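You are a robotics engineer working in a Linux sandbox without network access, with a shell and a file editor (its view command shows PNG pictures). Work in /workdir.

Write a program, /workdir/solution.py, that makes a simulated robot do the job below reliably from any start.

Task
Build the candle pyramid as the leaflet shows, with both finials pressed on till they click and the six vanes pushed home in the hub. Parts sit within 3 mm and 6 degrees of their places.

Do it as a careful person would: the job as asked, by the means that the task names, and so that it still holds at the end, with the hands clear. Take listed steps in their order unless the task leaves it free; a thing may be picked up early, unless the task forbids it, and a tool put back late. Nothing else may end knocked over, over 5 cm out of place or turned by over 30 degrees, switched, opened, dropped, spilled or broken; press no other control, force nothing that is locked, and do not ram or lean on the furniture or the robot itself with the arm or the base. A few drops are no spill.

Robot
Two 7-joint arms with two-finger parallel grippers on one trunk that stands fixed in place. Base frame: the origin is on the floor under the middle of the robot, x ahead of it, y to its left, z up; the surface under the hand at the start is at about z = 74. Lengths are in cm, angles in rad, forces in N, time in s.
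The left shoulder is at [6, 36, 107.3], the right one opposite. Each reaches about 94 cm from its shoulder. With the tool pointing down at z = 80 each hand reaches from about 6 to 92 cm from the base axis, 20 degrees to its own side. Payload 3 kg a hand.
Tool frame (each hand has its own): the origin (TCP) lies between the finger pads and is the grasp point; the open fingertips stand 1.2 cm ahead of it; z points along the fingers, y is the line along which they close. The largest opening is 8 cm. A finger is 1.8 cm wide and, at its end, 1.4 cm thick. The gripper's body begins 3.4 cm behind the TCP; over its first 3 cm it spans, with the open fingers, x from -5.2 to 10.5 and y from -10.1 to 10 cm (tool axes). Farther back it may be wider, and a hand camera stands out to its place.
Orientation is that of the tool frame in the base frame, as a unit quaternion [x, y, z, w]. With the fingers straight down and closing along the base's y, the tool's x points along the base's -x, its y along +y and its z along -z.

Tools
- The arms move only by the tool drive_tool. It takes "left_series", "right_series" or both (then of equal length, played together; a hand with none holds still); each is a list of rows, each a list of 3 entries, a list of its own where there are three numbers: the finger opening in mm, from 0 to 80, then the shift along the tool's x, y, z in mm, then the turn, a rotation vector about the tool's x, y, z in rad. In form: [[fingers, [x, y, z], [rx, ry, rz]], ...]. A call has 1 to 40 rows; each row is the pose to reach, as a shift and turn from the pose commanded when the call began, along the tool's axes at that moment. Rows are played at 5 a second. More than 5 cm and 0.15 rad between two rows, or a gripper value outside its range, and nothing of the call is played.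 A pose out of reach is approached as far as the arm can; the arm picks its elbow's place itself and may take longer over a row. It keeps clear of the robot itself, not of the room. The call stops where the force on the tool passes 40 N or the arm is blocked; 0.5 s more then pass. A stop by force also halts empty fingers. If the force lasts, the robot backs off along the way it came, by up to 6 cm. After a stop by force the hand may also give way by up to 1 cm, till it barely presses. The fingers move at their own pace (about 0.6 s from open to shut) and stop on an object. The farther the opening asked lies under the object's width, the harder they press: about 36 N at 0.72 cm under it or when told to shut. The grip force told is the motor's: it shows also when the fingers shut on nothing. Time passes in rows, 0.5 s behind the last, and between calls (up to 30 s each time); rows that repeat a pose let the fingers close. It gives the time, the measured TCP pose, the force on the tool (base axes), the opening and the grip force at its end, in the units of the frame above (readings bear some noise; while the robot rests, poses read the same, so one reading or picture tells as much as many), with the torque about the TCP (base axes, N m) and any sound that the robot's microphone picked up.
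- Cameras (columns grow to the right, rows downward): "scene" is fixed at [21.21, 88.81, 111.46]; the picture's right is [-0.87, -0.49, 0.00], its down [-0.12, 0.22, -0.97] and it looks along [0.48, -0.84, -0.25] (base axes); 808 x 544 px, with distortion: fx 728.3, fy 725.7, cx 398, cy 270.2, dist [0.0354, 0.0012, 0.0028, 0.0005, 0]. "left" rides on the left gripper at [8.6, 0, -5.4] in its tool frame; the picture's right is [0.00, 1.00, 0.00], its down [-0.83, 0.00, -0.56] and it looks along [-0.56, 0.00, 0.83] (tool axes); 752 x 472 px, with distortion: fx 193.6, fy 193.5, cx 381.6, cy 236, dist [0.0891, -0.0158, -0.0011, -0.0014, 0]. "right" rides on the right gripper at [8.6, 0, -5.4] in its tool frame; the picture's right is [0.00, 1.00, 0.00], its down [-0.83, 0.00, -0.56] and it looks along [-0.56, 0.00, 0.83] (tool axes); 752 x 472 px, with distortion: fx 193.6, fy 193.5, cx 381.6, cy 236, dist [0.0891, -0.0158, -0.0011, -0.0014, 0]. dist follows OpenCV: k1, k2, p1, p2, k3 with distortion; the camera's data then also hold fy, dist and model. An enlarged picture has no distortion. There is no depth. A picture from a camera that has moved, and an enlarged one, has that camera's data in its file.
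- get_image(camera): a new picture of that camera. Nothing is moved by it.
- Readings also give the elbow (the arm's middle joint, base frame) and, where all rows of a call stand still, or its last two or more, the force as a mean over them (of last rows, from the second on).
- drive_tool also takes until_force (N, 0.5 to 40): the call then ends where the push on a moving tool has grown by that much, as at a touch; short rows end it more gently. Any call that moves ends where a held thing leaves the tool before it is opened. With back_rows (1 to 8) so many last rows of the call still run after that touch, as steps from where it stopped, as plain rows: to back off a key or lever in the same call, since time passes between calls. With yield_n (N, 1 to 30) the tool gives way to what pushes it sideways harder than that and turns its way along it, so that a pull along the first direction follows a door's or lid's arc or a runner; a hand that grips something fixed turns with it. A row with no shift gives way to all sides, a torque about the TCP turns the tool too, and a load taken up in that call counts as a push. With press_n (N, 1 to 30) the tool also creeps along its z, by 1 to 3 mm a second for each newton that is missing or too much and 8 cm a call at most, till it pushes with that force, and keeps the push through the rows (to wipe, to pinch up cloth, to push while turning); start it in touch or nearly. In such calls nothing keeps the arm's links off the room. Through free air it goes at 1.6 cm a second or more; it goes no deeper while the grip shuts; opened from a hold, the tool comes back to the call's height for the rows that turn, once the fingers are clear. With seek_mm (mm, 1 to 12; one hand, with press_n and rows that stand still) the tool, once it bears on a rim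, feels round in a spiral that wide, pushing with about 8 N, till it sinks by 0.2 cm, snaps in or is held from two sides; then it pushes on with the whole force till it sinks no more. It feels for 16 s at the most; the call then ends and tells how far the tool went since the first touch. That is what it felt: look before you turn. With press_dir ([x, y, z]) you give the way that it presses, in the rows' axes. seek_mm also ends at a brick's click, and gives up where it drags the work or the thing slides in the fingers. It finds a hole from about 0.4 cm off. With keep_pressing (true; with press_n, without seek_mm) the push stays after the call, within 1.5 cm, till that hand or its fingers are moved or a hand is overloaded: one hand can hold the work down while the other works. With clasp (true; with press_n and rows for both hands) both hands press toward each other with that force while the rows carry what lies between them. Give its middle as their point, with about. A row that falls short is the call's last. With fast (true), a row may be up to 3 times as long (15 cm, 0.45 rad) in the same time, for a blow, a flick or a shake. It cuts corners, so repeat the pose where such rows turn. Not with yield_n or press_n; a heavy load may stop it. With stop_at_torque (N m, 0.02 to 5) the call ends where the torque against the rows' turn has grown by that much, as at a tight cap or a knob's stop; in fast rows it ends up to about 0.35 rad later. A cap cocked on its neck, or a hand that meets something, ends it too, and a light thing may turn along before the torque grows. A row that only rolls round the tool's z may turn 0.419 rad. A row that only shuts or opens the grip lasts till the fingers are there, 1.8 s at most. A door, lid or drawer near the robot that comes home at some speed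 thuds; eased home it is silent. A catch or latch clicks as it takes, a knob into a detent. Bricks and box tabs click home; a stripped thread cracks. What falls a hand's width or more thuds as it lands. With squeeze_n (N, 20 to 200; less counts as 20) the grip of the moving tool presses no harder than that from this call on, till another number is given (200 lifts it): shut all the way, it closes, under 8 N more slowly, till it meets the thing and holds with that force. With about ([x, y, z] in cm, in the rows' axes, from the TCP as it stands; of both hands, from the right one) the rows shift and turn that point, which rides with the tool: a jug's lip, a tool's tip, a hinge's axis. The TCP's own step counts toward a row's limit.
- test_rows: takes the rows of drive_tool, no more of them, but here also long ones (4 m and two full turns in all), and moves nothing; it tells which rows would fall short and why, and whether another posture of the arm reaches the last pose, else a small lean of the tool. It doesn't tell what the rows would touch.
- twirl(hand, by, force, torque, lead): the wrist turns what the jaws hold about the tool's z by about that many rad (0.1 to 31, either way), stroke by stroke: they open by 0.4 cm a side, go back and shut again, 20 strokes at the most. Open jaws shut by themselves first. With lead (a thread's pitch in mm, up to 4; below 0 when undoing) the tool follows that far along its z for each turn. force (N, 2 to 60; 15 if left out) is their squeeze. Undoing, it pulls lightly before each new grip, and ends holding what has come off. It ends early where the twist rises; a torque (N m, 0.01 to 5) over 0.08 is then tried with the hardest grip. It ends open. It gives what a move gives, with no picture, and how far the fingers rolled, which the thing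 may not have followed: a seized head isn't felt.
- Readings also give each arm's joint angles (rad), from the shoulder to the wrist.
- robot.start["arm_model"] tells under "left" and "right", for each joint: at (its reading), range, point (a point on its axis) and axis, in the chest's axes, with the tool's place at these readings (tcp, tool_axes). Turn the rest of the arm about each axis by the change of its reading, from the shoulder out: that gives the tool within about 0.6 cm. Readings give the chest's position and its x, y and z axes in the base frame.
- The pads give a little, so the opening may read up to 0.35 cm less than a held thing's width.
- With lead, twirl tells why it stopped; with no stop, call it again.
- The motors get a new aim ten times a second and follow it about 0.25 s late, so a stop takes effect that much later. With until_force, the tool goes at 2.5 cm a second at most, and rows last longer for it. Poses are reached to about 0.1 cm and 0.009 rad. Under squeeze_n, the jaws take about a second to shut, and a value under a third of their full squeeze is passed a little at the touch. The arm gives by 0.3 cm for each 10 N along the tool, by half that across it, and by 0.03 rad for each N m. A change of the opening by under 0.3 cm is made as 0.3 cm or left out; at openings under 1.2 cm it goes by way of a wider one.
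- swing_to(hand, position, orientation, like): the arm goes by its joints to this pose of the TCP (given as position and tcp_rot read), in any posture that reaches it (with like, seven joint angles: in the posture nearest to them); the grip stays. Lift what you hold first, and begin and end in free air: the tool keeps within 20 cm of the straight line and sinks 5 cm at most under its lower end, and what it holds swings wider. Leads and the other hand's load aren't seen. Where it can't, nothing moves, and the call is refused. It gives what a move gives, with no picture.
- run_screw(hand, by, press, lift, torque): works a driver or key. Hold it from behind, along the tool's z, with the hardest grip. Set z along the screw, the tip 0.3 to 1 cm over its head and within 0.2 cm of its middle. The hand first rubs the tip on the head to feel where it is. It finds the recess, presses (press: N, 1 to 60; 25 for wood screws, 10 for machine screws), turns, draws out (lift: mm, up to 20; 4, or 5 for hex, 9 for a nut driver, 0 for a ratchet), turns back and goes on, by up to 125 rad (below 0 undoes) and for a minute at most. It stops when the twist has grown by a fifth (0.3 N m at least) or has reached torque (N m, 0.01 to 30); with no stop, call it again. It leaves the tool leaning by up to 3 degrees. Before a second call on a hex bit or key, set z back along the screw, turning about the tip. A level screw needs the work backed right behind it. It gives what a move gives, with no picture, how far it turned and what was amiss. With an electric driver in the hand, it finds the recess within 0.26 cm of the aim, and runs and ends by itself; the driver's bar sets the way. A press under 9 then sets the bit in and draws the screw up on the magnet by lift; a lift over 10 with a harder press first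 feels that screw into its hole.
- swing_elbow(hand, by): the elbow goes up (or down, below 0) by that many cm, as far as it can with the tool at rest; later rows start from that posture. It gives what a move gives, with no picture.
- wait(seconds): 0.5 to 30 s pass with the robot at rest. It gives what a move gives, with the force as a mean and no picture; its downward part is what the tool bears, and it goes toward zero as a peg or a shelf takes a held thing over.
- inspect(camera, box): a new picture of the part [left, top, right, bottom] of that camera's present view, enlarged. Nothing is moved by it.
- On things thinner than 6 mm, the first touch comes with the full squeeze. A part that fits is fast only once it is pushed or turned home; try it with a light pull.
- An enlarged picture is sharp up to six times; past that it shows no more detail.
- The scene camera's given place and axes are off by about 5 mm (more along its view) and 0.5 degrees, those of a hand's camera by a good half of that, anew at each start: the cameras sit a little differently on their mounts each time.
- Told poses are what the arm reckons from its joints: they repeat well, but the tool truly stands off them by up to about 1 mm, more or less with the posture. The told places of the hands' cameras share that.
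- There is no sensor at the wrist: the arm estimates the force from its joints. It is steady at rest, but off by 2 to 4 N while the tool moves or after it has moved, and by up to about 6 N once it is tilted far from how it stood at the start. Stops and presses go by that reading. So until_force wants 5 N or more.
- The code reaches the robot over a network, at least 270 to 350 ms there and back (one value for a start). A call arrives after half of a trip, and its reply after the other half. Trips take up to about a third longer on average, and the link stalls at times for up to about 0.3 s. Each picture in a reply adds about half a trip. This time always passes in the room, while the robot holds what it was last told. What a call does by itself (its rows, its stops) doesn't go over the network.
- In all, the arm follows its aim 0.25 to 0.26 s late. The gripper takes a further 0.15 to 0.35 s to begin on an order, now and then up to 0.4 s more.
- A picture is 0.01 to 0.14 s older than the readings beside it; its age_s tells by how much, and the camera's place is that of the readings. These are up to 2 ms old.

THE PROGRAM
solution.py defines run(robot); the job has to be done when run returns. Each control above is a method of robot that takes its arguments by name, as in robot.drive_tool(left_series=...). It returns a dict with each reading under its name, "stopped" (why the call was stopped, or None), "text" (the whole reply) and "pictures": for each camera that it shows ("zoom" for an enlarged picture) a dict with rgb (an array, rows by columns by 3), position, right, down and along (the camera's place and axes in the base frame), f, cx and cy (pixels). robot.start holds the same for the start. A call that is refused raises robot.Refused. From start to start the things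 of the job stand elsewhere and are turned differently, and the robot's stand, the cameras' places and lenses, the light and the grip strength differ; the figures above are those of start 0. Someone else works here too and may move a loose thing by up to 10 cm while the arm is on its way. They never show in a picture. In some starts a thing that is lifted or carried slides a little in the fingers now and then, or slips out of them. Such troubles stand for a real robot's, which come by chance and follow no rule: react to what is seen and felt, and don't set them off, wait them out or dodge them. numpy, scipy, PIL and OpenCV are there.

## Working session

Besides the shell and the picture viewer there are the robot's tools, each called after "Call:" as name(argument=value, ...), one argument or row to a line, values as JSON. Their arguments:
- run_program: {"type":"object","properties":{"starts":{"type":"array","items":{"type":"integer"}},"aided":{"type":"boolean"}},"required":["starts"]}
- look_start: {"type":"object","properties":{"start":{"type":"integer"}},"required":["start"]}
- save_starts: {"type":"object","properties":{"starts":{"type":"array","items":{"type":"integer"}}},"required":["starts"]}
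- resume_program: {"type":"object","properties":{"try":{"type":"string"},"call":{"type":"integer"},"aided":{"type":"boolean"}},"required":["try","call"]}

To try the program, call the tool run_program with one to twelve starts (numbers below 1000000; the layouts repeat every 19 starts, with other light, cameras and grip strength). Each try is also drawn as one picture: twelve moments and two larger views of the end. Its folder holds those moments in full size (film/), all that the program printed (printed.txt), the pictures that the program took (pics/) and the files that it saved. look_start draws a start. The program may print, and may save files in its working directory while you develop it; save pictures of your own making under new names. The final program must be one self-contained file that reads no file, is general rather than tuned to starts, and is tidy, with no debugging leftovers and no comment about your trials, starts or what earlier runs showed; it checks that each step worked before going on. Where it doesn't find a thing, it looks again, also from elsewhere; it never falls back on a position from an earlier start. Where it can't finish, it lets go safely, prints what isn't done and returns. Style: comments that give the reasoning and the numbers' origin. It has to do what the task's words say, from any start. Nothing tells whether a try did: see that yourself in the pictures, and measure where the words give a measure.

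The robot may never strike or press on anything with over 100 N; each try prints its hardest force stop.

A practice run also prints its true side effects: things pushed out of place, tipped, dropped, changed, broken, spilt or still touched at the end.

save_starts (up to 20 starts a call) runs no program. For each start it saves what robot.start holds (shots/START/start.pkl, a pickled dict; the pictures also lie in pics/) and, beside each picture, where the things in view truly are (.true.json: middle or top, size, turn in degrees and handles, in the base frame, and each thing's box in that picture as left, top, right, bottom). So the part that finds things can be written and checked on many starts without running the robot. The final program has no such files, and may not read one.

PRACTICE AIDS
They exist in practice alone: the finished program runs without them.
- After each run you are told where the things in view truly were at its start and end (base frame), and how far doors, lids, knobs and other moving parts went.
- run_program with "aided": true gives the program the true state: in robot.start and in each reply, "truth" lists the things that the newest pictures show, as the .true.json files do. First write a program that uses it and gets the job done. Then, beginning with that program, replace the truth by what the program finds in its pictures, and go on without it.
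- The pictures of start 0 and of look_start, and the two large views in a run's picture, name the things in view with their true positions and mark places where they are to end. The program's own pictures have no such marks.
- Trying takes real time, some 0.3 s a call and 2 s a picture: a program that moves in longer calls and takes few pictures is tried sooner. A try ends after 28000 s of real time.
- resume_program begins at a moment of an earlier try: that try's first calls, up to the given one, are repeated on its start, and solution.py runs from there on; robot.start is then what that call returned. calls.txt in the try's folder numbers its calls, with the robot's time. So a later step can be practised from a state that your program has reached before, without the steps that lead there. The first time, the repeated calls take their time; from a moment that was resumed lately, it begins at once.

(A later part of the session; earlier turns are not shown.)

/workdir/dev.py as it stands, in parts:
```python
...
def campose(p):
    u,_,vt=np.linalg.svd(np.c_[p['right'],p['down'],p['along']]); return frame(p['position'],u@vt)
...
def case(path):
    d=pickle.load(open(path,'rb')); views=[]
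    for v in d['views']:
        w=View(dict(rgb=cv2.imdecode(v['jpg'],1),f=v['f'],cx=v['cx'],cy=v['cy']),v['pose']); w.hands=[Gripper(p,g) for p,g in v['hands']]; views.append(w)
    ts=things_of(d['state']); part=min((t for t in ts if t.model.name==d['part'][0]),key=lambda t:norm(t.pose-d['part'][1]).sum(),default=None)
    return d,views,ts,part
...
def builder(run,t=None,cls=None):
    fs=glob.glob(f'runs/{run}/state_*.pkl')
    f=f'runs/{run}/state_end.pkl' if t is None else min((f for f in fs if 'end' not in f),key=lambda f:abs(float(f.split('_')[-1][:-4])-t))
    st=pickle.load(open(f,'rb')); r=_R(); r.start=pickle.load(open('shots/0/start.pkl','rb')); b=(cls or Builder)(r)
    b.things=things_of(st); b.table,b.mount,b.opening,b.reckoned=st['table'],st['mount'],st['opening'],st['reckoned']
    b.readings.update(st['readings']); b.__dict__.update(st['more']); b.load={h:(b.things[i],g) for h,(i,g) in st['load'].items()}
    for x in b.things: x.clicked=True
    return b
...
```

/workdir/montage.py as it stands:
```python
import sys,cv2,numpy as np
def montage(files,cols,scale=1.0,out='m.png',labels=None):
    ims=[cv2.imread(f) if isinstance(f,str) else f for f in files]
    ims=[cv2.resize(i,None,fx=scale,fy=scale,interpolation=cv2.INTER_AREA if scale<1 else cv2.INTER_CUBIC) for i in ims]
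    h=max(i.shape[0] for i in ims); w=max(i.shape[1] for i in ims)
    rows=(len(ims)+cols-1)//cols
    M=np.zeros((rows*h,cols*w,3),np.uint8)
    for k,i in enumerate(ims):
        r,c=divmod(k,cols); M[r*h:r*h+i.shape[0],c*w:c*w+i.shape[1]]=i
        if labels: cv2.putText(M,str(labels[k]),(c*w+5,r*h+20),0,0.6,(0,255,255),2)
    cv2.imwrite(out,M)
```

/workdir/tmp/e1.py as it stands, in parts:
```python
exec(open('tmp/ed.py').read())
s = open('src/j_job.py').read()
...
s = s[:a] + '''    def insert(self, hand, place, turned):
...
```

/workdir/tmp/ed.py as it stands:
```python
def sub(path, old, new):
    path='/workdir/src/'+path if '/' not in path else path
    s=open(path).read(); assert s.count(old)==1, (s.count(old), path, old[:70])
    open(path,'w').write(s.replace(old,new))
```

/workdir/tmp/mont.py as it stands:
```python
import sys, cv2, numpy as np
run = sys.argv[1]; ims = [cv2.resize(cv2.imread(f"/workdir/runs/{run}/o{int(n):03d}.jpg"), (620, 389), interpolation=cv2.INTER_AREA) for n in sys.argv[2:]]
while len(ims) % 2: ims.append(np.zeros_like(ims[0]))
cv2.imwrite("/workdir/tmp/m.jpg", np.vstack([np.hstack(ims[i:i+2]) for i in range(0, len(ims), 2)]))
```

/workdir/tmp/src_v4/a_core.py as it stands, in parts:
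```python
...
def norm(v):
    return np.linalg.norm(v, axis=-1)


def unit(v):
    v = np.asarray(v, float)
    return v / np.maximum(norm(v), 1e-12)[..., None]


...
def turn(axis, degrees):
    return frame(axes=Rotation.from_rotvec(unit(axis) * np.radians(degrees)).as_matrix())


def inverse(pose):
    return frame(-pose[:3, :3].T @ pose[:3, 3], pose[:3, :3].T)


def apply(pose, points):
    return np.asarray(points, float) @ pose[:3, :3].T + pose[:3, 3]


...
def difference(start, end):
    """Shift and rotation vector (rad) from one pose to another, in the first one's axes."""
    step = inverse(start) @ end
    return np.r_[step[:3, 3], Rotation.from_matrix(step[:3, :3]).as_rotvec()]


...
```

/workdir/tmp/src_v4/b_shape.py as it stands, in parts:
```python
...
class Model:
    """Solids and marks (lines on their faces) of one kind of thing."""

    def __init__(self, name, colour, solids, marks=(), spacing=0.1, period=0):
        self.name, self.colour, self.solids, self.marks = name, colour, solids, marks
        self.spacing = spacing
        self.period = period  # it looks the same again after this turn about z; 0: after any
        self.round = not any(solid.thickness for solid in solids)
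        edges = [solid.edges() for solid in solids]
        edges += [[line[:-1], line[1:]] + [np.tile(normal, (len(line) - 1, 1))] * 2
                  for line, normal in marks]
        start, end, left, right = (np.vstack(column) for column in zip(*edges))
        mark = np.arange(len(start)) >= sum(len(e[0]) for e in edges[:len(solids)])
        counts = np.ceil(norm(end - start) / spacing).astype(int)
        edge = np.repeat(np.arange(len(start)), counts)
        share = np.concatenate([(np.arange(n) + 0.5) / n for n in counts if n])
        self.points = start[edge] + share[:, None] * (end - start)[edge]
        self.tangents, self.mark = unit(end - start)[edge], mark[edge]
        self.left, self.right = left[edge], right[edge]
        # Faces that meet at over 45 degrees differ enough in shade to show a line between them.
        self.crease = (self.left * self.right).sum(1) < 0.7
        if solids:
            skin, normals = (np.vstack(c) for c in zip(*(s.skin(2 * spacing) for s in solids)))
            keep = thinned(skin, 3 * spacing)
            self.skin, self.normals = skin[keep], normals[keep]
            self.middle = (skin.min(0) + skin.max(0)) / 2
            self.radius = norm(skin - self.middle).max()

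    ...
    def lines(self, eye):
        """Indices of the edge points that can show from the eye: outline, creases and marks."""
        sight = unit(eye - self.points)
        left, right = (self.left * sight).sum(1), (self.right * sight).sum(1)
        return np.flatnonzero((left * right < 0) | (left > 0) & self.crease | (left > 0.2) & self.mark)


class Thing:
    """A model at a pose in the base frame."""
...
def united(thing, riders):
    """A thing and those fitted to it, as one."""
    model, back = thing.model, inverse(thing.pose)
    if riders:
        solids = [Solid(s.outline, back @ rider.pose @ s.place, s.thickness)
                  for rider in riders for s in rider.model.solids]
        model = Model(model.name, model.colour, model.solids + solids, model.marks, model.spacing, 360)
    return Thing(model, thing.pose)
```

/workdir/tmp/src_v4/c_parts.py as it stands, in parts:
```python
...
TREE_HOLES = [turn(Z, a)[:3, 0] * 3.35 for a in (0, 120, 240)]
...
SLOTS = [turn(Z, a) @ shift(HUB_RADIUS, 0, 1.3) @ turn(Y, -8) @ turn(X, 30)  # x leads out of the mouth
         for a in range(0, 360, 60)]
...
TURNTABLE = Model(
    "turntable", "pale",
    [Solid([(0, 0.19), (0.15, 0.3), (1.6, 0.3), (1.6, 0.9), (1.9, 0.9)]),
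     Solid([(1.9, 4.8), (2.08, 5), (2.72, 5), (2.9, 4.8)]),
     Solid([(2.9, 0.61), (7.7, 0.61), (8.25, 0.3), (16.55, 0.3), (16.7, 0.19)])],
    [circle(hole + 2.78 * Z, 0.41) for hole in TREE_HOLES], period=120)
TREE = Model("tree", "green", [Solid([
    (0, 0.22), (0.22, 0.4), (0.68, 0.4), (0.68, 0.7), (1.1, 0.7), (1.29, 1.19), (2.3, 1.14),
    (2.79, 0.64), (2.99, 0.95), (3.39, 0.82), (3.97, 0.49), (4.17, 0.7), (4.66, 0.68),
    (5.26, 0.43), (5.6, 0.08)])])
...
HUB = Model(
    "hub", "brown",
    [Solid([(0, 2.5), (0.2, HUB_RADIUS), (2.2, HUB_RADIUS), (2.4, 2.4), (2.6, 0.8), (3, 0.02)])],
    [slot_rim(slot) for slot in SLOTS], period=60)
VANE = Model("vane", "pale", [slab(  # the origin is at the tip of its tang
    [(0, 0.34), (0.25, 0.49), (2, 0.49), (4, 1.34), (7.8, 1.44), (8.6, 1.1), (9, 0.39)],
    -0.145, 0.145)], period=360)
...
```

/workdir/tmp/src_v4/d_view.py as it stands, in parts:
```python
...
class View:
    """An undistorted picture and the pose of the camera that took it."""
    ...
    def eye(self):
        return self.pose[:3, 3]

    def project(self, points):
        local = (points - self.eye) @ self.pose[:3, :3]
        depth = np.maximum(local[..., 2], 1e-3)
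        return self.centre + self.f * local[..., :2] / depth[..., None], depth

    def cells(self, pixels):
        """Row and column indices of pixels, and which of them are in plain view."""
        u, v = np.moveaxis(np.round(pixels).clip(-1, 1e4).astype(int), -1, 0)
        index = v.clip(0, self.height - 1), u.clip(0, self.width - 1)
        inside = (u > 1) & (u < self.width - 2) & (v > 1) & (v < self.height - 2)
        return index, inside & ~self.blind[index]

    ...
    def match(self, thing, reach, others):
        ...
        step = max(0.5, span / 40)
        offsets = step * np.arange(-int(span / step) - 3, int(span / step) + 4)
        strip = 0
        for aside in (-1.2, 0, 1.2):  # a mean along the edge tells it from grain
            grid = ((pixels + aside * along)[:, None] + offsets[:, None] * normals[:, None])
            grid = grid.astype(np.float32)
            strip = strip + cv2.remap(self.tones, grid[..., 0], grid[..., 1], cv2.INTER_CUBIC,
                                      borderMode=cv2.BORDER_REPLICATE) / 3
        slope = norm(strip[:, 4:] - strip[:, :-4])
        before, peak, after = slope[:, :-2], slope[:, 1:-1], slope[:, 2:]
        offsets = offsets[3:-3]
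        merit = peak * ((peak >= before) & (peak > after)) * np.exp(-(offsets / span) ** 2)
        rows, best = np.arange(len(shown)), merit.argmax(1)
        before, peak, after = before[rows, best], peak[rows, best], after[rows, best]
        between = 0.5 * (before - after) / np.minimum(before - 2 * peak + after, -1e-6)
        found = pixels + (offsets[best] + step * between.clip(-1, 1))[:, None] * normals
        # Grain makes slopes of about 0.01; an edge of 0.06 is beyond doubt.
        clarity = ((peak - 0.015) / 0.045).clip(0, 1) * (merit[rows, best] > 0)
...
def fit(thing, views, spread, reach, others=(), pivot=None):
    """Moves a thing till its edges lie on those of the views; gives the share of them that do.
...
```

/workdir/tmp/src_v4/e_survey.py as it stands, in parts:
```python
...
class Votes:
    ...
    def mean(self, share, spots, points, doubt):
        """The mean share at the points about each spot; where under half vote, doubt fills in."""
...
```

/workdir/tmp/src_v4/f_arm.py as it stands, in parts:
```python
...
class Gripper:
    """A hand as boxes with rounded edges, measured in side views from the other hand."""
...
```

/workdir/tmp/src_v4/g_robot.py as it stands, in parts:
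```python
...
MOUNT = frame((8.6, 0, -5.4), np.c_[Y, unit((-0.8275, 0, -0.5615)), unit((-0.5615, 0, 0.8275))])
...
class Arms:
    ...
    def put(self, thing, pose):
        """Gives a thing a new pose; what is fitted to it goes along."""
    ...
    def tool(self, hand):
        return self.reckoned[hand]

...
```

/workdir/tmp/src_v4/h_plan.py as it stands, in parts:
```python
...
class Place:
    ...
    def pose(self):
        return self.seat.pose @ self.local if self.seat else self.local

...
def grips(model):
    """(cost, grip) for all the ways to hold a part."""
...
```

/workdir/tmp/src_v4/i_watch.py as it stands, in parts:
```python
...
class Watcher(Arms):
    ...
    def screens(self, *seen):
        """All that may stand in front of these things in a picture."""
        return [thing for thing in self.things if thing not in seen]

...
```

```bash
cd /workdir && python3 tmp/mont.py 023_start10 27 29 12 20; ls runs/023_start10/pics | head -8; ls runs/023_start10/pics | wc -l; ls runs/023_start10 | grep -v -E "^o[0-9]|^state"; head -c 600 runs/023_start10/calls.txt
```

```text
000_left.json
000_left.png
000_right.json
000_right.png
000_scene.json
000_scene.png
003_zoom.json
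003_zoom.png
352
calls.txt
dev.txt
film
film.png
pics
printed.txt
solution.py
1 2.5 s swing_to
2 3.9 s drive_tool
3 4.2 s inspect
4 4.7 s inspect
5 7.5 s swing_to
6 8.8 s drive_tool
7 9.1 s inspect
8 9.6 s inspect
9 12.3 s swing_to
10 14.0 s swing_to
11 14.4 s inspect
12 17.2 s swing_to
13 17.6 s inspect
14 20.7 s swing_to
15 21.0 s inspect
16 24.3 s swing_to
17 24.6 s inspect
18 28.4 s swing_to
19 28.7 s inspect
20 33.8 s swing_to
21 35.9 s swing_to
22 36.3 s inspect
23 39.3 s swing_to
24 39.7 s inspect
25 42.9 s swing_to
26 43.2 s inspect
27 46.5 s swing_to
28 46.9 s inspect
29 50.3 s swing_to
30 50.6 s inspect
31 62.8 s swing_to
32 65.5 s swing_to
33 65.8 s inspect
3
```

View /workdir/tmp/m.jpg

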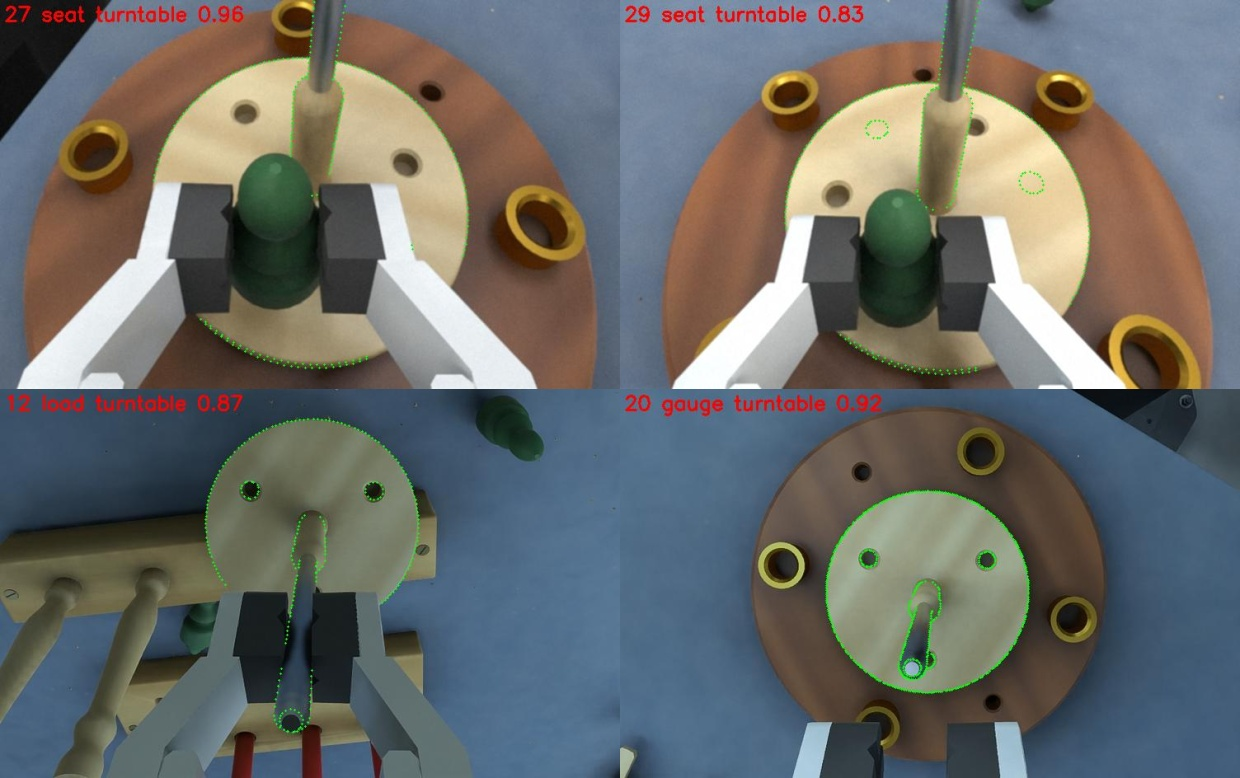

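```bash
cd /workdir && export OMP_NUM_THREADS=1 && cat > tmp/t20.py <<'EOF'
exec(open('/workdir/dev.py').read())
def darkness(thing, view, others):
    model = thing.model
    shown = view.lines(thing, others)
    shown = shown[model.mark[shown]]
    points, normals = model.points[shown], model.left[shown]
    facing = (normals * unit(apply(inverse(thing.pose), view.eye) - points)).sum(1)
    inward = np.cross(normals, model.tangents[shown])
    (inside, seen), (outside, seen_too) = (view.cells(view.project(apply(thing.pose, points + s * inward))[0]) for s in (0.13, -0.2))
    drop = (view.tones[outside] - view.tones[inside]).mean(1)
    return ((drop.clip(-0.05, 0.1) - 0.025) * (facing - 0.3).clip(0) * (seen & seen_too)).sum()
if __name__ == '__main__':
  n=0
  for f in sorted(glob.glob('runs/02[03]*/o*.pkl')):
    d=pickle.load(open(f,'rb'))
    if d['part'][0] not in ('turntable','hub') : continue
    d,views,ts,part=case(f)
    riders=[t for t in ts if t.seat is part and t.model in (TREE,VANE)]
    if len(riders)>=(3 if part.model is TURNTABLE else 6): continue
    part.pose=d['seen'] if d['kind'] in('gauge',) else part.pose
    seen=united(part,riders); scr=[t for t in ts if t is not part and t not in riders]
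    t0=time.time(); A=np.arange(-part.model.period/2,part.model.period/2,2)
    S=np.array([sum(darkness(Thing(seen.model,part.pose@turn(Z,a)),v,scr) for v in views) for a in A])
    far=abs((A-A[S.argmax()]+part.model.period/2)%part.model.period-part.model.period/2)>14
    print(f[5:],d['kind'],part.model.name,len(riders),len(views),'best',A[S.argmax()],'%.2f second %.2f at0 %.2f'%(S.max(),S[far].max(),S[A==0][0]),'%.1fs'%(time.time()-t0))
EOF
python3 tmp/t20.py | head -90
```

```text
020_start0/o015.pkl gauge turntable 0 1 best 2.0 2.67 second -0.83 at0 2.19 0.4s
020_start0/o038.pkl seat turntable 1 1 best 8.0 0.19 second 0.10 at0 -0.27 0.4s
020_start0/o054.pkl seat turntable 1 1 best -44.0 0.19 second 0.17 at0 -0.52 0.4s
020_start0/o056.pkl seat turntable 1 1 best 6.0 1.03 second 0.07 at0 -0.38 0.4s
020_start0/o184.pkl gauge hub 0 1 best 0.0 1.08 second -0.35 at0 1.08 0.2sTraceback (most recent call last):
  File "/workdir/tmp/t20.py", line 19, in <module>
    if len(riders)>=(3 if part.model is TURNTABLE else 6): continue
                          ^^^^^^^^^^
AttributeError: 'NoneType' object has no attribute 'model'
```

```bash
cd /workdir && export OMP_NUM_THREADS=1 && sed -i 's/^    d,views,ts,part=case(f)$/    d,views,ts,part=case(f)\n    if part is None: continue/' tmp/t20.py && python3 tmp/t20.py | cut -c1-100 | awk '{print $1,$2,$3,$4,$5,$7,$8,$10,$12}' | sed 's/_start/_/; s/.pkl//; s/turntable/tt/' | column -c 200 | head -70
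```

```text
bash: column: command not found
```

```bash
cd /workdir && export OMP_NUM_THREADS=1 && python3 tmp/t20.py | cut -c1-100 | awk '{print $1,$2,$3,$4,$5,$7,$8,$10,$12}' | sed 's/_start/_/; s/.pkl//; s/turntable/tt/; s/gauge/g/; s/seat/s/' > tmp/o.txt; wc -l tmp/o.txt; paste - - - < tmp/o.txt | head -50
```

```text
59 tmp/o.txt
020_0/o015 g tt 0 1 2.0 2.67 -0.83 2.19	020_0/o038 s tt 1 1 8.0 0.19 0.10 -0.27	020_0/o054 s tt 1 1 -44.0 0.19 0.17 -0.52
020_0/o056 s tt 1 1 6.0 1.03 0.07 -0.38	020_0/o184 g hub 0 1 0.0 1.08 -0.35 1.08	020_1/o023 g tt 0 1 -2.0 2.38 -0.80 2.24
020_1/o042 s tt 2 1 2.0 0.26 -0.04 0.24	020_1/o044 s tt 2 1 4.0 0.13 -0.02 0.09	020_1/o190 g hub 0 1 -12.0 0.75 -0.21 -0.33
020_2/o023 g tt 0 1 0.0 2.29 -0.45 2.29	020_2/o155 g hub 0 1 0.0 0.80 -0.33 0.80	020_2/o186 s hub 1 1 -12.0 0.55 -0.02 -0.74
020_3/o018 g tt 0 1 0.0 3.23 -0.72 3.23	020_3/o145 g hub 0 1 0.0 0.88 -0.20 0.88	020_4/o020 g tt 0 1 0.0 1.71 -0.45 1.71
020_4/o150 g hub 0 1 0.0 0.91 -0.26 0.91	020_5/o019 g tt 0 1 0.0 3.40 -0.64 3.40	020_5/o158 g hub 0 1 0.0 0.73 -0.29 0.73
020_6/o023 g tt 0 1 -2.0 2.85 -1.15 2.85	020_6/o163 load hub 0 1 -4.0 -0.25 -0.41 -0.34	020_6/o200 g hub 0 1 0.0 0.94 -0.14 0.94
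020_7/o024 g tt 0 1 -2.0 1.06 -0.23 0.98	020_7/o152 g hub 0 1 0.0 0.96 -0.16 0.96	020_8/o013 g tt 0 1 -2.0 3.91 -0.65 3.65
020_9/o016 g tt 0 1 2.0 2.35 -0.42 2.27	020_9/o152 g hub 0 1 -14.0 0.90 -0.31 -0.45	023_10/o020 g tt 0 1 2.0 3.60 -1.15 3.45
023_10/o035 s tt 1 1 -54.0 0.90 -0.28 -0.34	023_11/o018 g tt 0 1 0.0 2.61 -0.41 2.61	023_11/o162 g hub 0 1 0.0 0.77 -0.31 0.77
023_12/o021 g tt 0 1 -2.0 2.50 -0.75 2.08	023_12/o030 s tt 1 1 -50.0 0.38 -0.14 -0.32	023_12/o037 s tt 1 1 -50.0 0.36 -0.32 -0.37
023_12/o039 s tt 1 1 -54.0 0.36 -0.11 -0.35	023_12/o041 s tt 1 1 58.0 0.43 0.03 -0.30	023_12/o043 s tt 2 1 26.0 0.67 0.19 -0.11
023_12/o061 s tt 1 1 0.0 1.42 0.16 1.42	023_12/o075 s tt 2 1 -54.0 0.14 -0.13 -0.16	023_13/o019 g tt 0 1 6.0 3.01 -0.70 2.47
023_13/o157 g hub 0 1 0.0 0.76 -0.30 0.76	023_14/o025 g tt 0 1 0.0 4.17 -0.60 4.17	023_14/o168 g hub 0 1 0.0 0.88 -0.27 0.88
023_14/o171 s hub 0 1 -8.0 0.01 -0.35 -0.66	023_15/o014 look tt 0 1 2.0 0.91 -0.40 0.58	023_15/o025 g tt 0 1 0.0 4.33 -0.56 4.33
023_15/o162 g hub 0 1 0.0 0.72 -0.31 0.72	023_16/o016 g tt 0 1 -2.0 4.46 -0.51 4.00	023_16/o154 g hub 0 1 0.0 0.74 -0.33 0.74
023_17/o010 look tt 0 1 58.0 -0.10 -0.37 -1.27	023_17/o021 g tt 0 1 0.0 4.02 -0.93 4.02	023_17/o148 g hub 0 1 0.0 0.86 -0.22 0.86
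023_18/o019 g tt 0 1 2.0 3.94 -0.63 3.58	023_18/o162 g hub 0 1 0.0 0.80 -0.34 0.80	023_19/o021 g tt 0 1 2.0 2.45 -0.80 2.31
023_19/o078 s tt 2 1 -4.0 0.64 0.03 0.59	023_19/o082 s tt 2 1 -16.0 0.16 0.00 0.00	023_19/o084 s tt 2 1 -14.0 0.21 0.00 0.00
023_19/o086 s tt 2 1 -16.0 0.26 0.00 0.00	023_19/o200 g hub 0 1 0.0 0.77 -0.33 0.77	
```

```bash
cd /workdir && grep -n "SETBACK\|STOP\|REFUSED" runs/023_start11/dev.txt | cut -c1-200; awk '/plan vane/{n++} n>=1' runs/023_start11/dev.txt | grep -E "plan|seat|miss|short|align" | cut -c1-110 | sed 's/  */ /g' | head -120
```

```text
240:695 REFUSED swing_to it found no way there; nothing moved
295:813 REFUSED swing_to it found no way there; nothing moved
386:948 REFUSED swing_to it found no way there; nothing moved
796 plan vane [ 63.4 -18.1 75.3] 7.9 cpu133 right [ 5.7 -0. 0.66] pitch -30 
822 seat #165 hub 0.99 [ 0.06 0.05 -0.02] [ 0.1 -0. 0. ]
822 miss [-1.73 -0.11 -0.05] [-0.2 0.1 0.4]
824 seat #167 hub 0.93 [-0.02 0.01 -0.01] [-0. -0. 1.6]
824 miss [ 0.05 0.05 -0.05] [0.4 0.9 1.1]
826 seat #169 hub 0.98 [0.01 0.04 0.03] [ 0. 0. -1.6]
826 miss [-0.08 -0.04 0.12] [-0.4 -0.6 -1.2]
828 seat #171 hub 0.95 [-0. -0.04 -0.01] [-0. -0. 1.4]
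828 miss [ 0.02 0.02 -0.05] [-0. 0.8 1.2]
830 seat #173 hub 0.95 [-0.02 -0.01 0. ] [ 0.4 -0.1 1.5]
830 short 0.81 [ 0.81 -0.02 0.02] [-0.3 -1. -1.3]
833 seat #175 hub 0.97 [0.13 0.23 0.01] [ 0.4 -0.4 0.7]
833 short 0.02 [ 0.02 -0.02 0. ] [-0.4 -0.7 -0.2]
837 seat #177 hub 0.99 [-0.09 -0.23 -0. ] [ 1.3 -0.5 0.1]
837 plan vane [ 63.4 -23.1 75.3] 6.5 cpu135 right [ 5.7 -0. 0.66] pitch -30 
855 seat #181 hub 0.98 [-0.04 0.03 0.01] [0. 0.1 0.4]
855 miss [-1.79 -0. 0.01] [-0.1 0.3 -0.1]
858 seat #183 hub 0.95 [-0. 0.03 -0.02] [-0. -0.1 1.6]
858 miss [-0. 0.02 -0.06] [0.2 0.9 1.8]
859 seat #185 hub 0.96 [ 0.02 -0.03 0.02] [-0. 0. -0.4]
859 miss [ 0.04 0.03 -0.04] [-0. -0.4 -0.4]
862 seat #187 hub 0.98 [-0.02 -0.01 -0. ] [0.4 0.8 0.5]
862 short 0.83 [0.83 0.02 0.01] [ 0.3 -0.6 -0.1]
864 seat #189 hub 0.91 [-0.03 -0.01 0.02] [-0.3 0.1 0.4]
864 short -0.24 [-0.24 0.04 -0.01] [ 0.2 -0.1 -0.8]
868 seat #191 hub 0.97 [ 0.01 0.03 -0.02] [0.5 0.6 2.2]
868 plan vane [ 63.4 -28. 75.3] 7.1 cpu136 right [ 5.7 -0. 0.66] pitch -30 
884 seat #195 hub 0.96 [-0.06 -0.02 0.01] [-0.1 0. -0.3]
884 miss [-1.76 -0.01 0. ] [ 0.1 -0. -0.1]
886 seat #197 hub 0.99 [0.02 0.03 0.02] [ 0. -0. 0.6]
886 miss [-0.03 0.02 -0.05] [0.2 0.2 0.4]
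889 seat #199 hub 0.97 [-0.07 -0.01 -0.02] [-0.4 0.9 -0.1]
889 short 0.85 [ 0.85 -0.02 0. ] [ 0.2 -0.7 0.6]
892 seat #201 hub 0.93 [-0.08 -0.04 0.01] [ 0.2 -0.4 2.2]
892 short -0.09 [-0.09 -0.01 0.01] [ 0. -0.6 -2.1]
896 seat #203 hub 0.95 [ 0.14 0.07 -0.02] [-0.3 0.9 -0.1]
896 plan vane [ 63.4 -33.1 75.3] 10.8 cpu138 right [ 5.7 -0. 0.66] pitch -30 
916 seat #207 hub 0.95 [-0.07 -0.11 0.06] [-0.1 -0. -0.5]
916 miss [-1.8 0. 0.01] [-0.1 -0.3 -0.3]
919 seat #209 hub 0.97 [-0.02 -0.02 -0.01] [ 0. -0. 0.1]
919 miss [-0.05 0.07 -0. ] [ 0.3 -0.2 -0.3]
920 seat #211 hub 0.98 [-0. -0.05 -0.02] [-0. 0.1 -0.4]
920 miss [ 0.01 -0.09 -0.06] [-0.1 -0.1 -0.1]
922 seat #213 hub 0.98 [0.02 0.05 0.02] [ 0. -0. 0.7]
922 miss [ 0.06 0.07 -0.04] [0. 0.2 0.5]
924 seat #215 hub 0.96 [ 0.01 -0.02 0. ] [-0. 0. -0.3]
924 miss [-0.07 0.01 0. ] [-0.1 -0.1 -0.2]
926 seat #217 hub 0.94 [-0.02 -0.01 0.01] [-1.1 0.8 2.3]
926 short 0.81 [ 0.81 -0.01 -0.01] [-0.6 -2.3 -1.4]
929 seat #219 hub 0.95 [-0.01 -0.22 -0.02] [-0.5 -0.1 0.5]
929 short -0.04 [-0.04 -0.02 -0.01] [ 0.1 -0.6 0.2]
933 seat #221 hub 0.95 [ 0.01 0.22 -0.01] [0.2 0.4 0.9]
933 plan vane [ 63.4 -38.1 75.3] 6.6 cpu141 right [ 5.7 -0. 0.66] pitch -30 
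961 seat #225 hub 0.95 [ 0.03 -0.03 0.04] [-0. -0.1 -0.4]
961 miss [-1.69 -0.02 -0.05] [-0.2 -0.3 -0.3]
963 seat #227 hub 0.95 [ 0. 0.04 -0.03] [0.1 0. 1. ]
963 miss [ 0.07 0.03 -0.05] [0. 0.4 1. ]
966 seat #229 hub 0.93 [-0.05 0.01 0.01] [-0.2 0. 1.4]
966 short 0.84 [ 0.84 -0.01 0.03] [-0.4 -0.8 -1.1]
968 seat #231 hub 0.95 [ 0.11 -0.24 -0.01] [-0.2 -0.1 0.4]
968 short -0.04 [-0.04 -0.02 0.01] [-0.3 -0.5 -0.5]
972 seat #233 hub 0.89 [-0.05 0.16 0.02] [-1. -0.2 0.7]
972 plan vane [ 63.4 -43.1 75.3] 6.3 cpu143 right [ 5.7 -0. 0.66] pitch -30 
1001 seat #237 hub 0.93 [ 0.08 0.04 -0.04] [0.3 0. 2.7]
1001 miss [-1.65 0.04 -0.18] [0.1 1.1 2.6]
1004 seat #239 hub 0.92 [ 0.04 0.01 -0.01] [0.1 0. 2.5]
1004 miss [ 0.02 0.13 -0.06] [0.2 1.2 2. ]
1005 seat #241 hub 0.91 [ 0.01 0.01 -0. ] [0.3 0.1 5.3]
1005 miss [-0.11 0.21 -0.08] [0.6 2.9 4.9]
1007 seat #243 hub 0.94 [-0.02 0.02 -0. ] [0. 0.1 0.9]
1007 miss [ 0.04 0.03 -0.08] [0.3 0.1 0.8]
1009 seat #245 hub 0.92 [ 0.01 -0.02 0. ] [ 0. -0. 0.7]
1009 miss [-0.02 0.07 -0.06] [0.1 0.5 0.4]
1010 seat #247 hub 0.91 [-0. 0.02 0.01] [0.1 0. 1.7]
1010 miss [ 0.01 0.06 -0.06] [0.3 1.1 1.5]
1012 seat #249 hub 0.92 [ 0.01 -0. -0.01] [0.1 0.1 2.6]
1012 miss [-0.06 0.11 -0.06] [0.4 0.8 2.4]
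1016 seat #251 hub 0.78 [0.24 0.3 0.04] [-0.8 1.8 2.9]
1016 short 1.19 [ 1.19 -0.07 -0.24] [-0.1 -0.1 -3.5]
1019 seat #253 hub 0.95 [ 1.2 1.12 -0.01] [ -1.8 -2. -15.2]
1019 short 1.24 [ 1.24 0.63 -0.7 ] [ 1. 6.9 13.8]
1022 seat #255 hub 0.95 [-0.65 -0.73 -0.03] [ 1.5 -1.2 -1.8]
1022 miss [-0.83 -0.26 0.18] [ -2.1 -6.3 -16.1]
1024 seat #257 hub 0.98 [ 0.03 -0.01 0.02] [ 0.1 -0. 0.7]
1024 miss [-0.08 0.09 -0.06] [0.3 0.3 0.3]
1026 seat #259 hub 0.94 [ 0.02 0.01 -0.01] [0.1 0. 2.8]
1026 miss [-0.04 0.09 -0.07] [0.6 1.7 2.6]
1028 seat #261 hub 0.94 [-0. 0.02 -0. ] [0.1 0. 2.2]
1028 miss [ 0.04 0.08 -0.06] [0.1 0.8 2.1]
1029 seat #263 hub 0.90 [ 0.04 -0. -0. ] [0.2 0.1 3.8]
1029 miss [-0.03 0.21 -0.06] [0.5 1.9 3.2]
1031 seat #265 hub 0.93 [-0.02 0.01 0. ] [0. 0. 0.9]
1031 miss [-0.01 0.03 -0.06] [0.1 0.3 0.6]
1033 seat #267 hub 0.94 [-0.02 0. -0.01] [0.1 0.1 2. ]
1033 miss [ 0.02 0.04 -0.06] [0.3 1. 1.9]
1036 seat #269 hub 0.81 [0.23 0.3 0.05] [-0.8 1.5 3.7]
1036 short 1.14 [ 1.14 -0.11 -0.23] [-0.5 -0.4 -4.2]
1039 seat #271 hub 0.98 [ 1.34 0.89 -0.04] [ -2.2 0.3 -15.7]
1039 short 1.34 [ 1.34 0.42 -0.63] [ 1.4 9.1 13.2]
1042 seat #273 hub 0.81 [-0.91 -0.85 0. ] [ 1.4 -1.3 -1.6]
1042 miss [-0.53 -0.12 -0.04] [ -2.4 -8.2 -15.3]
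1044 seat #275 hub 0.94 [0.22 0.19 0.03] [ 0.8 -1.1 3.3]
1044 miss [-0.24 0.03 -0.01] [0.2 2.8 2.1]
1046 seat #277 hub 0.94 [ 0.04 -0. -0.05] [0.1 0. 0.7]
1046 miss [-0.02 0.04 0.01] [-0. 0.2 0.8]
1048 seat #279 hub 0.98 [ 0.01 0.01 -0.01] [-0. 0. -0.7]
1048 short 0.88 [ 0.88 -0. 0.03] [-0. 0.1 0.5]
1051 seat #281 hub 0.87 [-0.16 -0.09 0.08] [ 0.7 -1.5 -1.9]
1051 short -0.45 [-0.45 -0.04 -0.02] [ 0.5 -0.3 2.8]
1055 seat #283 hub 0.95 [ 0.14 0.09 -0.03] [ 0.2 -0.6 3.4]
1055 align hub -21.45
1064 seat #285 hub 0.82 [-0.21 0.04 -0.13] [-0.1 0.4 0.4]
1075 seat #286 hub 0.84 [-0. -0. -0.] [-0. -0. 0.]
1075 align hub -0.76
1086 seat #287 base 0.69 [ 1.72 1.28 -0. ] [0. 0. 0.3]
1132 align hub -0.28
1144 seat #308 base 0.83 [-0.01 0.03 0. ] [-0. 0. -0.]
```

```bash
cd /workdir && python3 tmp/mont.py 023_start11 237 241 249 257
```

```text
(no output)
```

View /workdir/tmp/m.jpg

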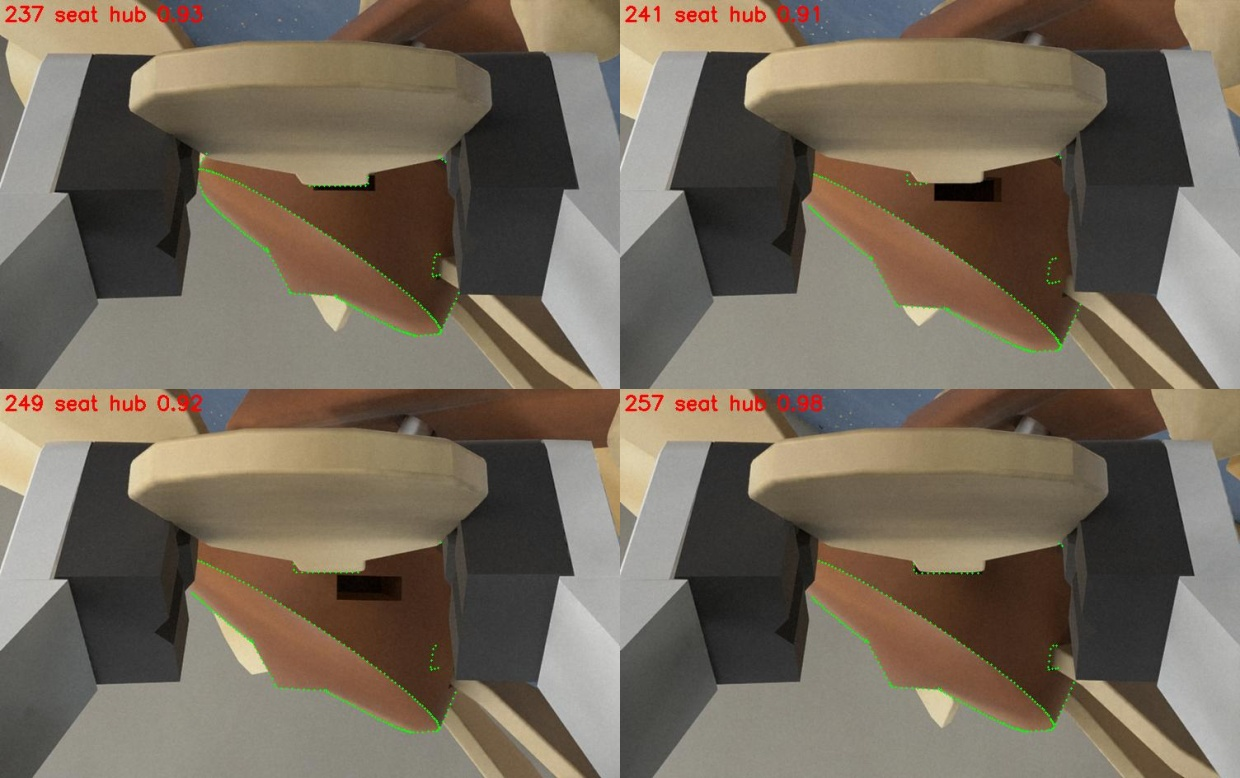

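```bash
cd /workdir && cat runs/023_start11/pics/003_zoom.json | head -c 700; echo; grep -n inspect runs/023_start11/calls.txt | awk '$2>995 && $2<1020' | head -20; ls runs/023_start11/pics | tail -3; tail -2 runs/023_start11/calls.txt
```

```text
{"position": [24.34, 33.99, 113.4], "right": [0.0046, 1.0, 0.0014], "down": [0.8256, -0.0046, 0.5642], "along": [0.5642, -0.0015, -0.8256], "f": 758.4, "cx": 780.2, "cy": -178.8, "age_s": 0.045}
545:545 1001.7 s inspect
547:547 1003.9 s inspect
549:549 1005.6 s inspect
551:551 1007.5 s inspect
553:553 1009.2 s inspect
555:555 1010.9 s inspect
557:557 1012.6 s inspect
560:560 1016.1 s inspect
562:562 1019.2 s inspect
687_zoom.png
689_zoom.json
689_zoom.png
633 1144.6 s inspect
634 1151.0 s swing_to
```

```bash
cd /workdir && export OMP_NUM_THREADS=1 && cat >> dev.py <<'EOF'
def shots_of(run):
    "(time, file) of every enlarged picture of a run"
    ts=[float(l.split()[1]) for l in open(f'runs/{run}/calls.txt') if 'inspect' in l]
    return list(zip(ts,sorted(glob.glob(f'runs/{run}/pics/*_zoom.png'),key=lambda f:int(os.path.basename(f).split('_')[0]))))
def view_of(f,mount,gap):
    p=json.load(open(f[:-4]+'.json')); p['rgb']=cv2.imread(f)[...,::-1].copy(); tool=campose(p)@inverse(MOUNT)
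    v=View(p,tool@mount); v.hands=[Gripper(tool,gap)]; v.tool=tool; return v
def vane_steps(run):
    "(time of plan, hand, times of the looks while aiming)"
    out=[]
    for l in open(f'runs/{run}/dev.txt'):
        w=l.split()
        if len(w)>2 and w[1]=='plan': out.append([float(w[0]),'right' if ' right ' in l else 'left',[],w[2],False])
        elif out and len(w)>1 and w[1]=='miss' and not out[-1][4]: out[-1][2].append(float(w[0]))
        elif out and len(w)>1 and w[1] in('short','down','SETBACK'): out[-1][4]=True
    return [o[:4] for o in out if o[2]]
EOF
cat > tmp/t21.py <<'EOF'
exec(open('/workdir/dev.py').read())
import sys
for run in sys.argv[1:]:
  S=shots_of(run)
  for t,hand,looks,name in vane_steps(run):
    if name!='vane': continue
    b=builder(run,t-1); hub=next(x for x in b.things if x.model is HUB); h0=hub.pose.copy(); out=[]
    for tl in looks:
        f=min(S,key=lambda s:abs(s[0]-tl))[1]; v=view_of(f,b.mount[hand],2.65)
        best=None
        if not out:
            vane=Thing(VANE,np.eye(4))
            g=max((g for c,g in grips(VANE)[:3]),key=lambda g:fit(Thing(VANE,v.tool@inverse(g)),[v],(.3,.3,.3,3,3,3),.4))
            vane.pose=v.tool@inverse(g); fit(vane,[v],(.3,.3,.3,3,3,3),.4); grasp=inverse(v.tool)@vane.pose; b.things.append(vane)
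        vane.pose=v.tool@grasp
        seen=Thing(HUB,hub.pose); sh=fit(seen,[v],(0.2,0.2,0.1,1,1,5),0.35,b.screens(hub)); b.put(hub,seen.pose)
        out.append('%5.1f(%2.0f)'%(np.degrees(difference(h0,hub.pose)[5]),sh*100))
    print(run[4:],len(b.riders(hub)),*out)
EOF
(python3 tmp/t21.py 023_start11 023_start13 > tmp/o1.txt & python3 tmp/t21.py 023_start15 023_start16 > tmp/o2.txt & python3 tmp/t21.py 023_start17 023_start18 > tmp/o3.txt; wait); cat tmp/o1.txt tmp/o2.txt tmp/o3.txt; nproc
```

```text
start11 0   0.1(100)   1.7(94)   0.0(98)   1.4(96)
start11 1   0.4(98)   2.0(98)   1.7(98)
start11 2  -0.3(96)   0.3(99)
start11 3  -0.5(95)  -0.4(97)  -0.7(99)  -0.1(98)  -0.4(96)
start11 4  -0.4(95)   0.7(95)
start11 5   2.7(94)   5.2(92)  10.5(92)  11.4(96)  12.1(94)  12.2(94)  16.4(92)
start13 0  -0.2(98)  -0.1(98)
start13 1   0.6(95)   1.6(92)
start13 2  -0.0(89)   0.0(91)
start13 3  -0.4(90)   0.8(96)
start13 4  -1.8(92)  -0.4(94)  -1.6(95)  -0.3(85)
start13 5  -0.2(95)  -0.2(96)
start15 0  -0.2(100)  -0.1(98)
start15 1   0.2(93)   0.6(92)   0.1(94)
start15 2   2.3(97)   4.2(91)   4.8(91)
start15 3  -0.7(93)  -0.2(95)  -0.4(89)  -0.5(94)  -0.2(93)  -0.6(92)
start15 4  -0.6(96)  -0.4(93)
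start15 5  -0.0(95)  -0.1(94)
start16 0  -0.0(98)  -0.0(98)  -0.1(98)  -0.1(94)   1.5(89)  -0.1(98)
start16 1  -0.1(94)  -0.6(94)   0.0(92)
start16 2  -0.3(97)   0.5(99)
start16 3  -0.2(97)  -0.2(99)  -0.1(98)
start16 4  -0.6(97)  -0.6(92)  -0.4(91)
start16 5  -0.6(95)  -0.1(91)
start17 0  -0.2(97)  -0.5(96)
start17 1   0.3(97)   2.5(91)   0.3(98)
start17 2  -0.0(98)   0.2(91)
start17 3  -0.2(95)  -0.3(92)
start17 4  -0.2(93)   0.3(88)   0.3(91)
start17 5   1.1(94)  -0.7(95)  -0.7(97)
start18 0  -0.2(89)  -0.1(95)
start18 1   1.9(91)   0.2(93)   0.5(97)
start18 2  -0.3(97)  -0.1(98)
start18 3  -0.4(97)  -0.2(98)
start18 4  -0.0(94)  -0.1(98)
start18 5  -0.3(97)  -0.5(94)  -0.4(95)  -0.8(93)
1
```

```bash
cd /workdir && export OMP_NUM_THREADS=1 && cat > tmp/e.py <<'EOF'
exec(open('tmp/ed.py').read())
sub('b_shape.py','''marks=(), spacing=0.1, period=0):
        self.name, self.colour, self.solids, self.marks = name, colour, solids, marks
        self.spacing = spacing
''','''marks=(), spacing=0.1, period=0, dark=False):
        self.name, self.colour, self.solids, self.marks = name, colour, solids, marks
        self.spacing = spacing
        self.dark = dark  # whether its marks, which run counter-clockwise, are sure to be dark inside
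''')
sub('b_shape.py','''        self.left, self.right = left[edge], right[edge]
''','''        self.left, self.right = left[edge], right[edge]
        self.inward = np.cross(self.left, self.tangents) * (self.mark & dark)[:, None]
''')
sub('b_shape.py','''        model = Model(model.name, model.colour, model.solids + solids, model.marks, model.spacing, 360)
''','''        model = Model(model.name, model.colour, model.solids + solids, model.marks, model.spacing,
                      model.period, model.dark)
''')
sub('c_parts.py','for hole in TREE_HOLES], period=120)','for hole in TREE_HOLES], period=120, dark=True)')
sub('c_parts.py','for slot in SLOTS], period=60)','for slot in SLOTS], period=60, dark=True)')
sub('d_view.py','''        slope = norm(strip[:, 4:] - strip[:, :-4])
''','''        rise = strip[:, 4:] - strip[:, :-4]
        # A hole is dark inside, which tells its rim from that of the peg which is held before it.
        inward = self.project(points + 0.01 * model.inward[shown] @ thing.pose[:3, :3].T)[0] - pixels
        slope = norm(rise) * (rise.sum(-1) * (inward * normals).sum(1)[:, None] <= 0)
''')
EOF
python3 tmp/e.py && python3 tmp/t21.py 023_start11 023_start13 023_start15 023_start16 023_start17 023_start18
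```

```text
start11 0   0.1(100)   0.1(99)  -0.0(99)   0.0(99)
start11 1   0.3(96)   0.3(97)   0.3(99)
start11 2  -0.3(97)  -0.5(98)
start11 3  -0.4(96)  -0.4(96)  -0.4(95)  -0.7(95)  -0.4(94)
start11 4  -0.4(93)  -0.5(95)
start11 5  -0.2(98)  -0.3(98)  -0.2(95)  -0.2(98)  -0.3(95)  -0.3(95)  -0.3(96)
start13 0  -0.5(95)  -0.1(97)
start13 1   0.6(94)   0.4(93)
start13 2  -0.2(89)  -0.6(88)
start13 3  -0.6(89)  -0.3(93)
start13 4  -0.7(88)  -0.4(91)  -0.4(92)  -0.3(87)
start13 5  -0.1(93)  -0.2(94)
start15 0  -0.2(100)  -0.2(98)
start15 1   0.1(90)   0.1(87)   0.2(88)
start15 2   2.3(96)   2.2(96)   2.3(95)
start15 3  -0.7(92)  -0.9(92)  -0.5(92)  -0.6(91)  -0.7(91)  -0.5(90)
start15 4  -0.6(95)  -0.5(91)
start15 5  -0.0(90)  -0.1(95)
start16 0  -0.0(98)  -0.1(97)  -0.0(99)  -0.1(98)  -0.1(98)  -0.1(98)
start16 1  -0.3(90)   0.0(88)   0.0(92)
start16 2  -0.3(95)  -0.3(94)
start16 3  -0.3(93)  -0.2(97)  -0.1(96)
start16 4  -0.6(96)  -0.7(93)  -0.6(96)
start16 5  -0.6(91)  -0.5(94)
start17 0  -0.3(98)  -0.5(97)
start17 1   0.3(94)  -0.1(96)   0.3(97)
start17 2  -0.1(91)   0.0(92)
start17 3  -0.2(95)  -0.2(86)
start17 4  -0.4(96)  -0.6(96)  -0.6(96)
start17 5  -0.5(92)  -0.8(93)  -0.8(94)
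start18 0  -0.2(94)  -0.1(98)
start18 1   0.0(93)   0.2(89)  -0.3(93)
start18 2  -0.3(91)  -0.3(93)
start18 3  -0.4(91)  -0.4(93)
start18 4  -0.1(90)  -0.1(95)
start18 5  -0.5(92)  -0.6(90)  -0.5(88)  -0.9(89)
```

```bash
cd /workdir && awk '/plan hub/{n++} n>=1' runs/023_start14/dev.txt | cut -c1-170 | sed 's/  */ /g' | head -40; grep -h "STOP" runs/023_start14/dev.txt | cut -c1-260; cat runs/023_start14/printed.txt | tail -20 | cut -c1-160; python3 tmp/mont.py 023_start14 168 171
```

```text
902 plan hub [ 80.7 -18.9 75.4] 4.2 cpu228 right [-0. 0. 2.1] pitch -0 
913 look #161 hub 0.99 [-0.02 0.01 -0.01] [-0.1 0.2 0.4]
919 gap 5.34 5.40 30.30
921 load #162 hub 0.97 [ 0. 0. -0.] [-0. 0. -0.]
925 seat #163 turntable 0.90 [ 0.03 -0.02 -0. ] [ 0.6 -0.2 0.3]
925 load #164 hub 0.94 [-0.02 -0. 0.01] [-0. -0.6 -5.9]
925 miss [-0.28 0.07 -1.72] [ 0. -0. -5.8]
931 seat #165 turntable 0.90 [ 0. 0. -0.01] [ 0.1 -0.1 -0.4]
931 load #166 hub 0.95 [ 0. 0. -0.] [ 0. 0.1 -0.4]
931 miss [ 0. 0.03 -0.01] [-0.1 -0.2 -0.7]
934 down 0.00 None [-0. 1. -1.] [1. 1. 2.]
936 press 8 {} None [ 0. 1. -1.] [0. 0. 7.]
937 short 0.17
940 seat #167 turntable 0.93 [ 0.01 0.01 -0.01] [0. 0. 0.6]
940 gauge #168 hub 0.92 [ 0.03 -0.02 0.02] [0.1 0.1 0.2]
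940 plan vane [ 63.3 -13. 75.3] 8.6 cpu233 right [ 5.7 -0. 0.66] pitch -30 
947 look #169 vane 0.98 [-0.07 0.06 -0.01] [-0. -0. -0.]
952 gap 2.70 2.80 30.80
953 load #170 vane 0.96 [0.04 0. 0. ] [ 0.2 0.1 -0.1]
956 REFUSED swing_to it found no way there; nothing moved
964 seat #171 hub 0.00 [ 0.05 0.14 -0.06] [-0.3 0.1 5.1]
966 SETBACK the hub is not where it was
1004 seat #172 base 0.96 [-0.07 0.04 0.01] [ 0.1 0. -0.2]
1004 gauge #173 turntable 0.79 [-0.02 -0. 0.06] [-0. 0.1 -0.1]
1004 gauge #174 tree 0.90 [-0.04 0.01 -0. ] [-0.3 0.1 -0. ]
1004 gauge #175 tree 0.93 [ 0.03 -0.08 0. ] [-0.3 0. 0. ]
1004 gauge #176 tree 0.93 [ 0.06 0.03 -0. ] [-0. 0.5 0. ]
1004 gauge #177 candle 0.91 [-0.01 -0.01 -0.11] [ 0.3 -0.8 -0. ]
1004 gauge #178 candle 0.86 [0. 0.01 0. ] [0.5 0.3 0. ]
1004 gauge #179 candle 0.90 [ 0. 0. -0.05] [-0.2 -0. 0. ]
1004 gauge #180 candle 0.92 [ 0.03 -0.01 -0.02] [-0.1 -0.1 -0. ]
1004 gauge #181 post 0.83 [ 0. 0.01 -0.06] [-0.1 -0. 0. ]
1004 gauge #182 post 0.87 [-0.03 -0.03 -0.07] [ 0. 0. -0.]
1004 gauge #183 crossbar 0.85 [-0.03 0.01 -0. ] [-0.1 -0.4 -0.3]
1004 gauge #184 finial 0.74 [ 0.03 -0.02 0.18] [0. 0.5 0. ]
1004 gauge #185 finial 0.85 [-0. -0.02 0.16] [-0. 0.2 0. ]
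1004 gauge #186 hub 0.86 [ 0.01 -0.02 -0.05] [-0. 0.1 3.2]
1004 survey []
1016 seat #187 hub 0.96 [-0.09 0.02 -0.01] [ -0.1 0. -13.5]
1016 load #188 vane 0.96 [ 0.17 -0. -0.08] [-0.1 0.2 -0. ]
Setback: the right arm has no free way to [ 28. -13.  94.]
Traceback (most recent call last):
  File "solution.py", line 2340, in run
    try: _run(robot)
         ~~~~^^^^^^^
  File "solution.py", line 2272, in run
    done = builder.build()
  File "solution.py", line 2247, in build
    self.survey()
    ~~~~~~~~~~~^^
  File "solution.py", line 1650, in survey
    self.track(part, votes.showing(part))
    ~~~~~~~~~~^^^^^^^^^^^^^^^^^^^^^^^^^^^
  File "solution.py", line 1665, in track
    if fit(seen, views, looseness(base), 0.6, self.screens(base)) < 0.6:
       ~~~^^^^^^^^^^^^^^^^^^^^^^^^^^^^^^^^^^^^^^^^^^^^^^^^^^^^^^^
  File "solution.py", line 450, in fit
    clarity = np.concatenate([m[3] for m in matches])
ValueError: need at least one array to concatenate
```

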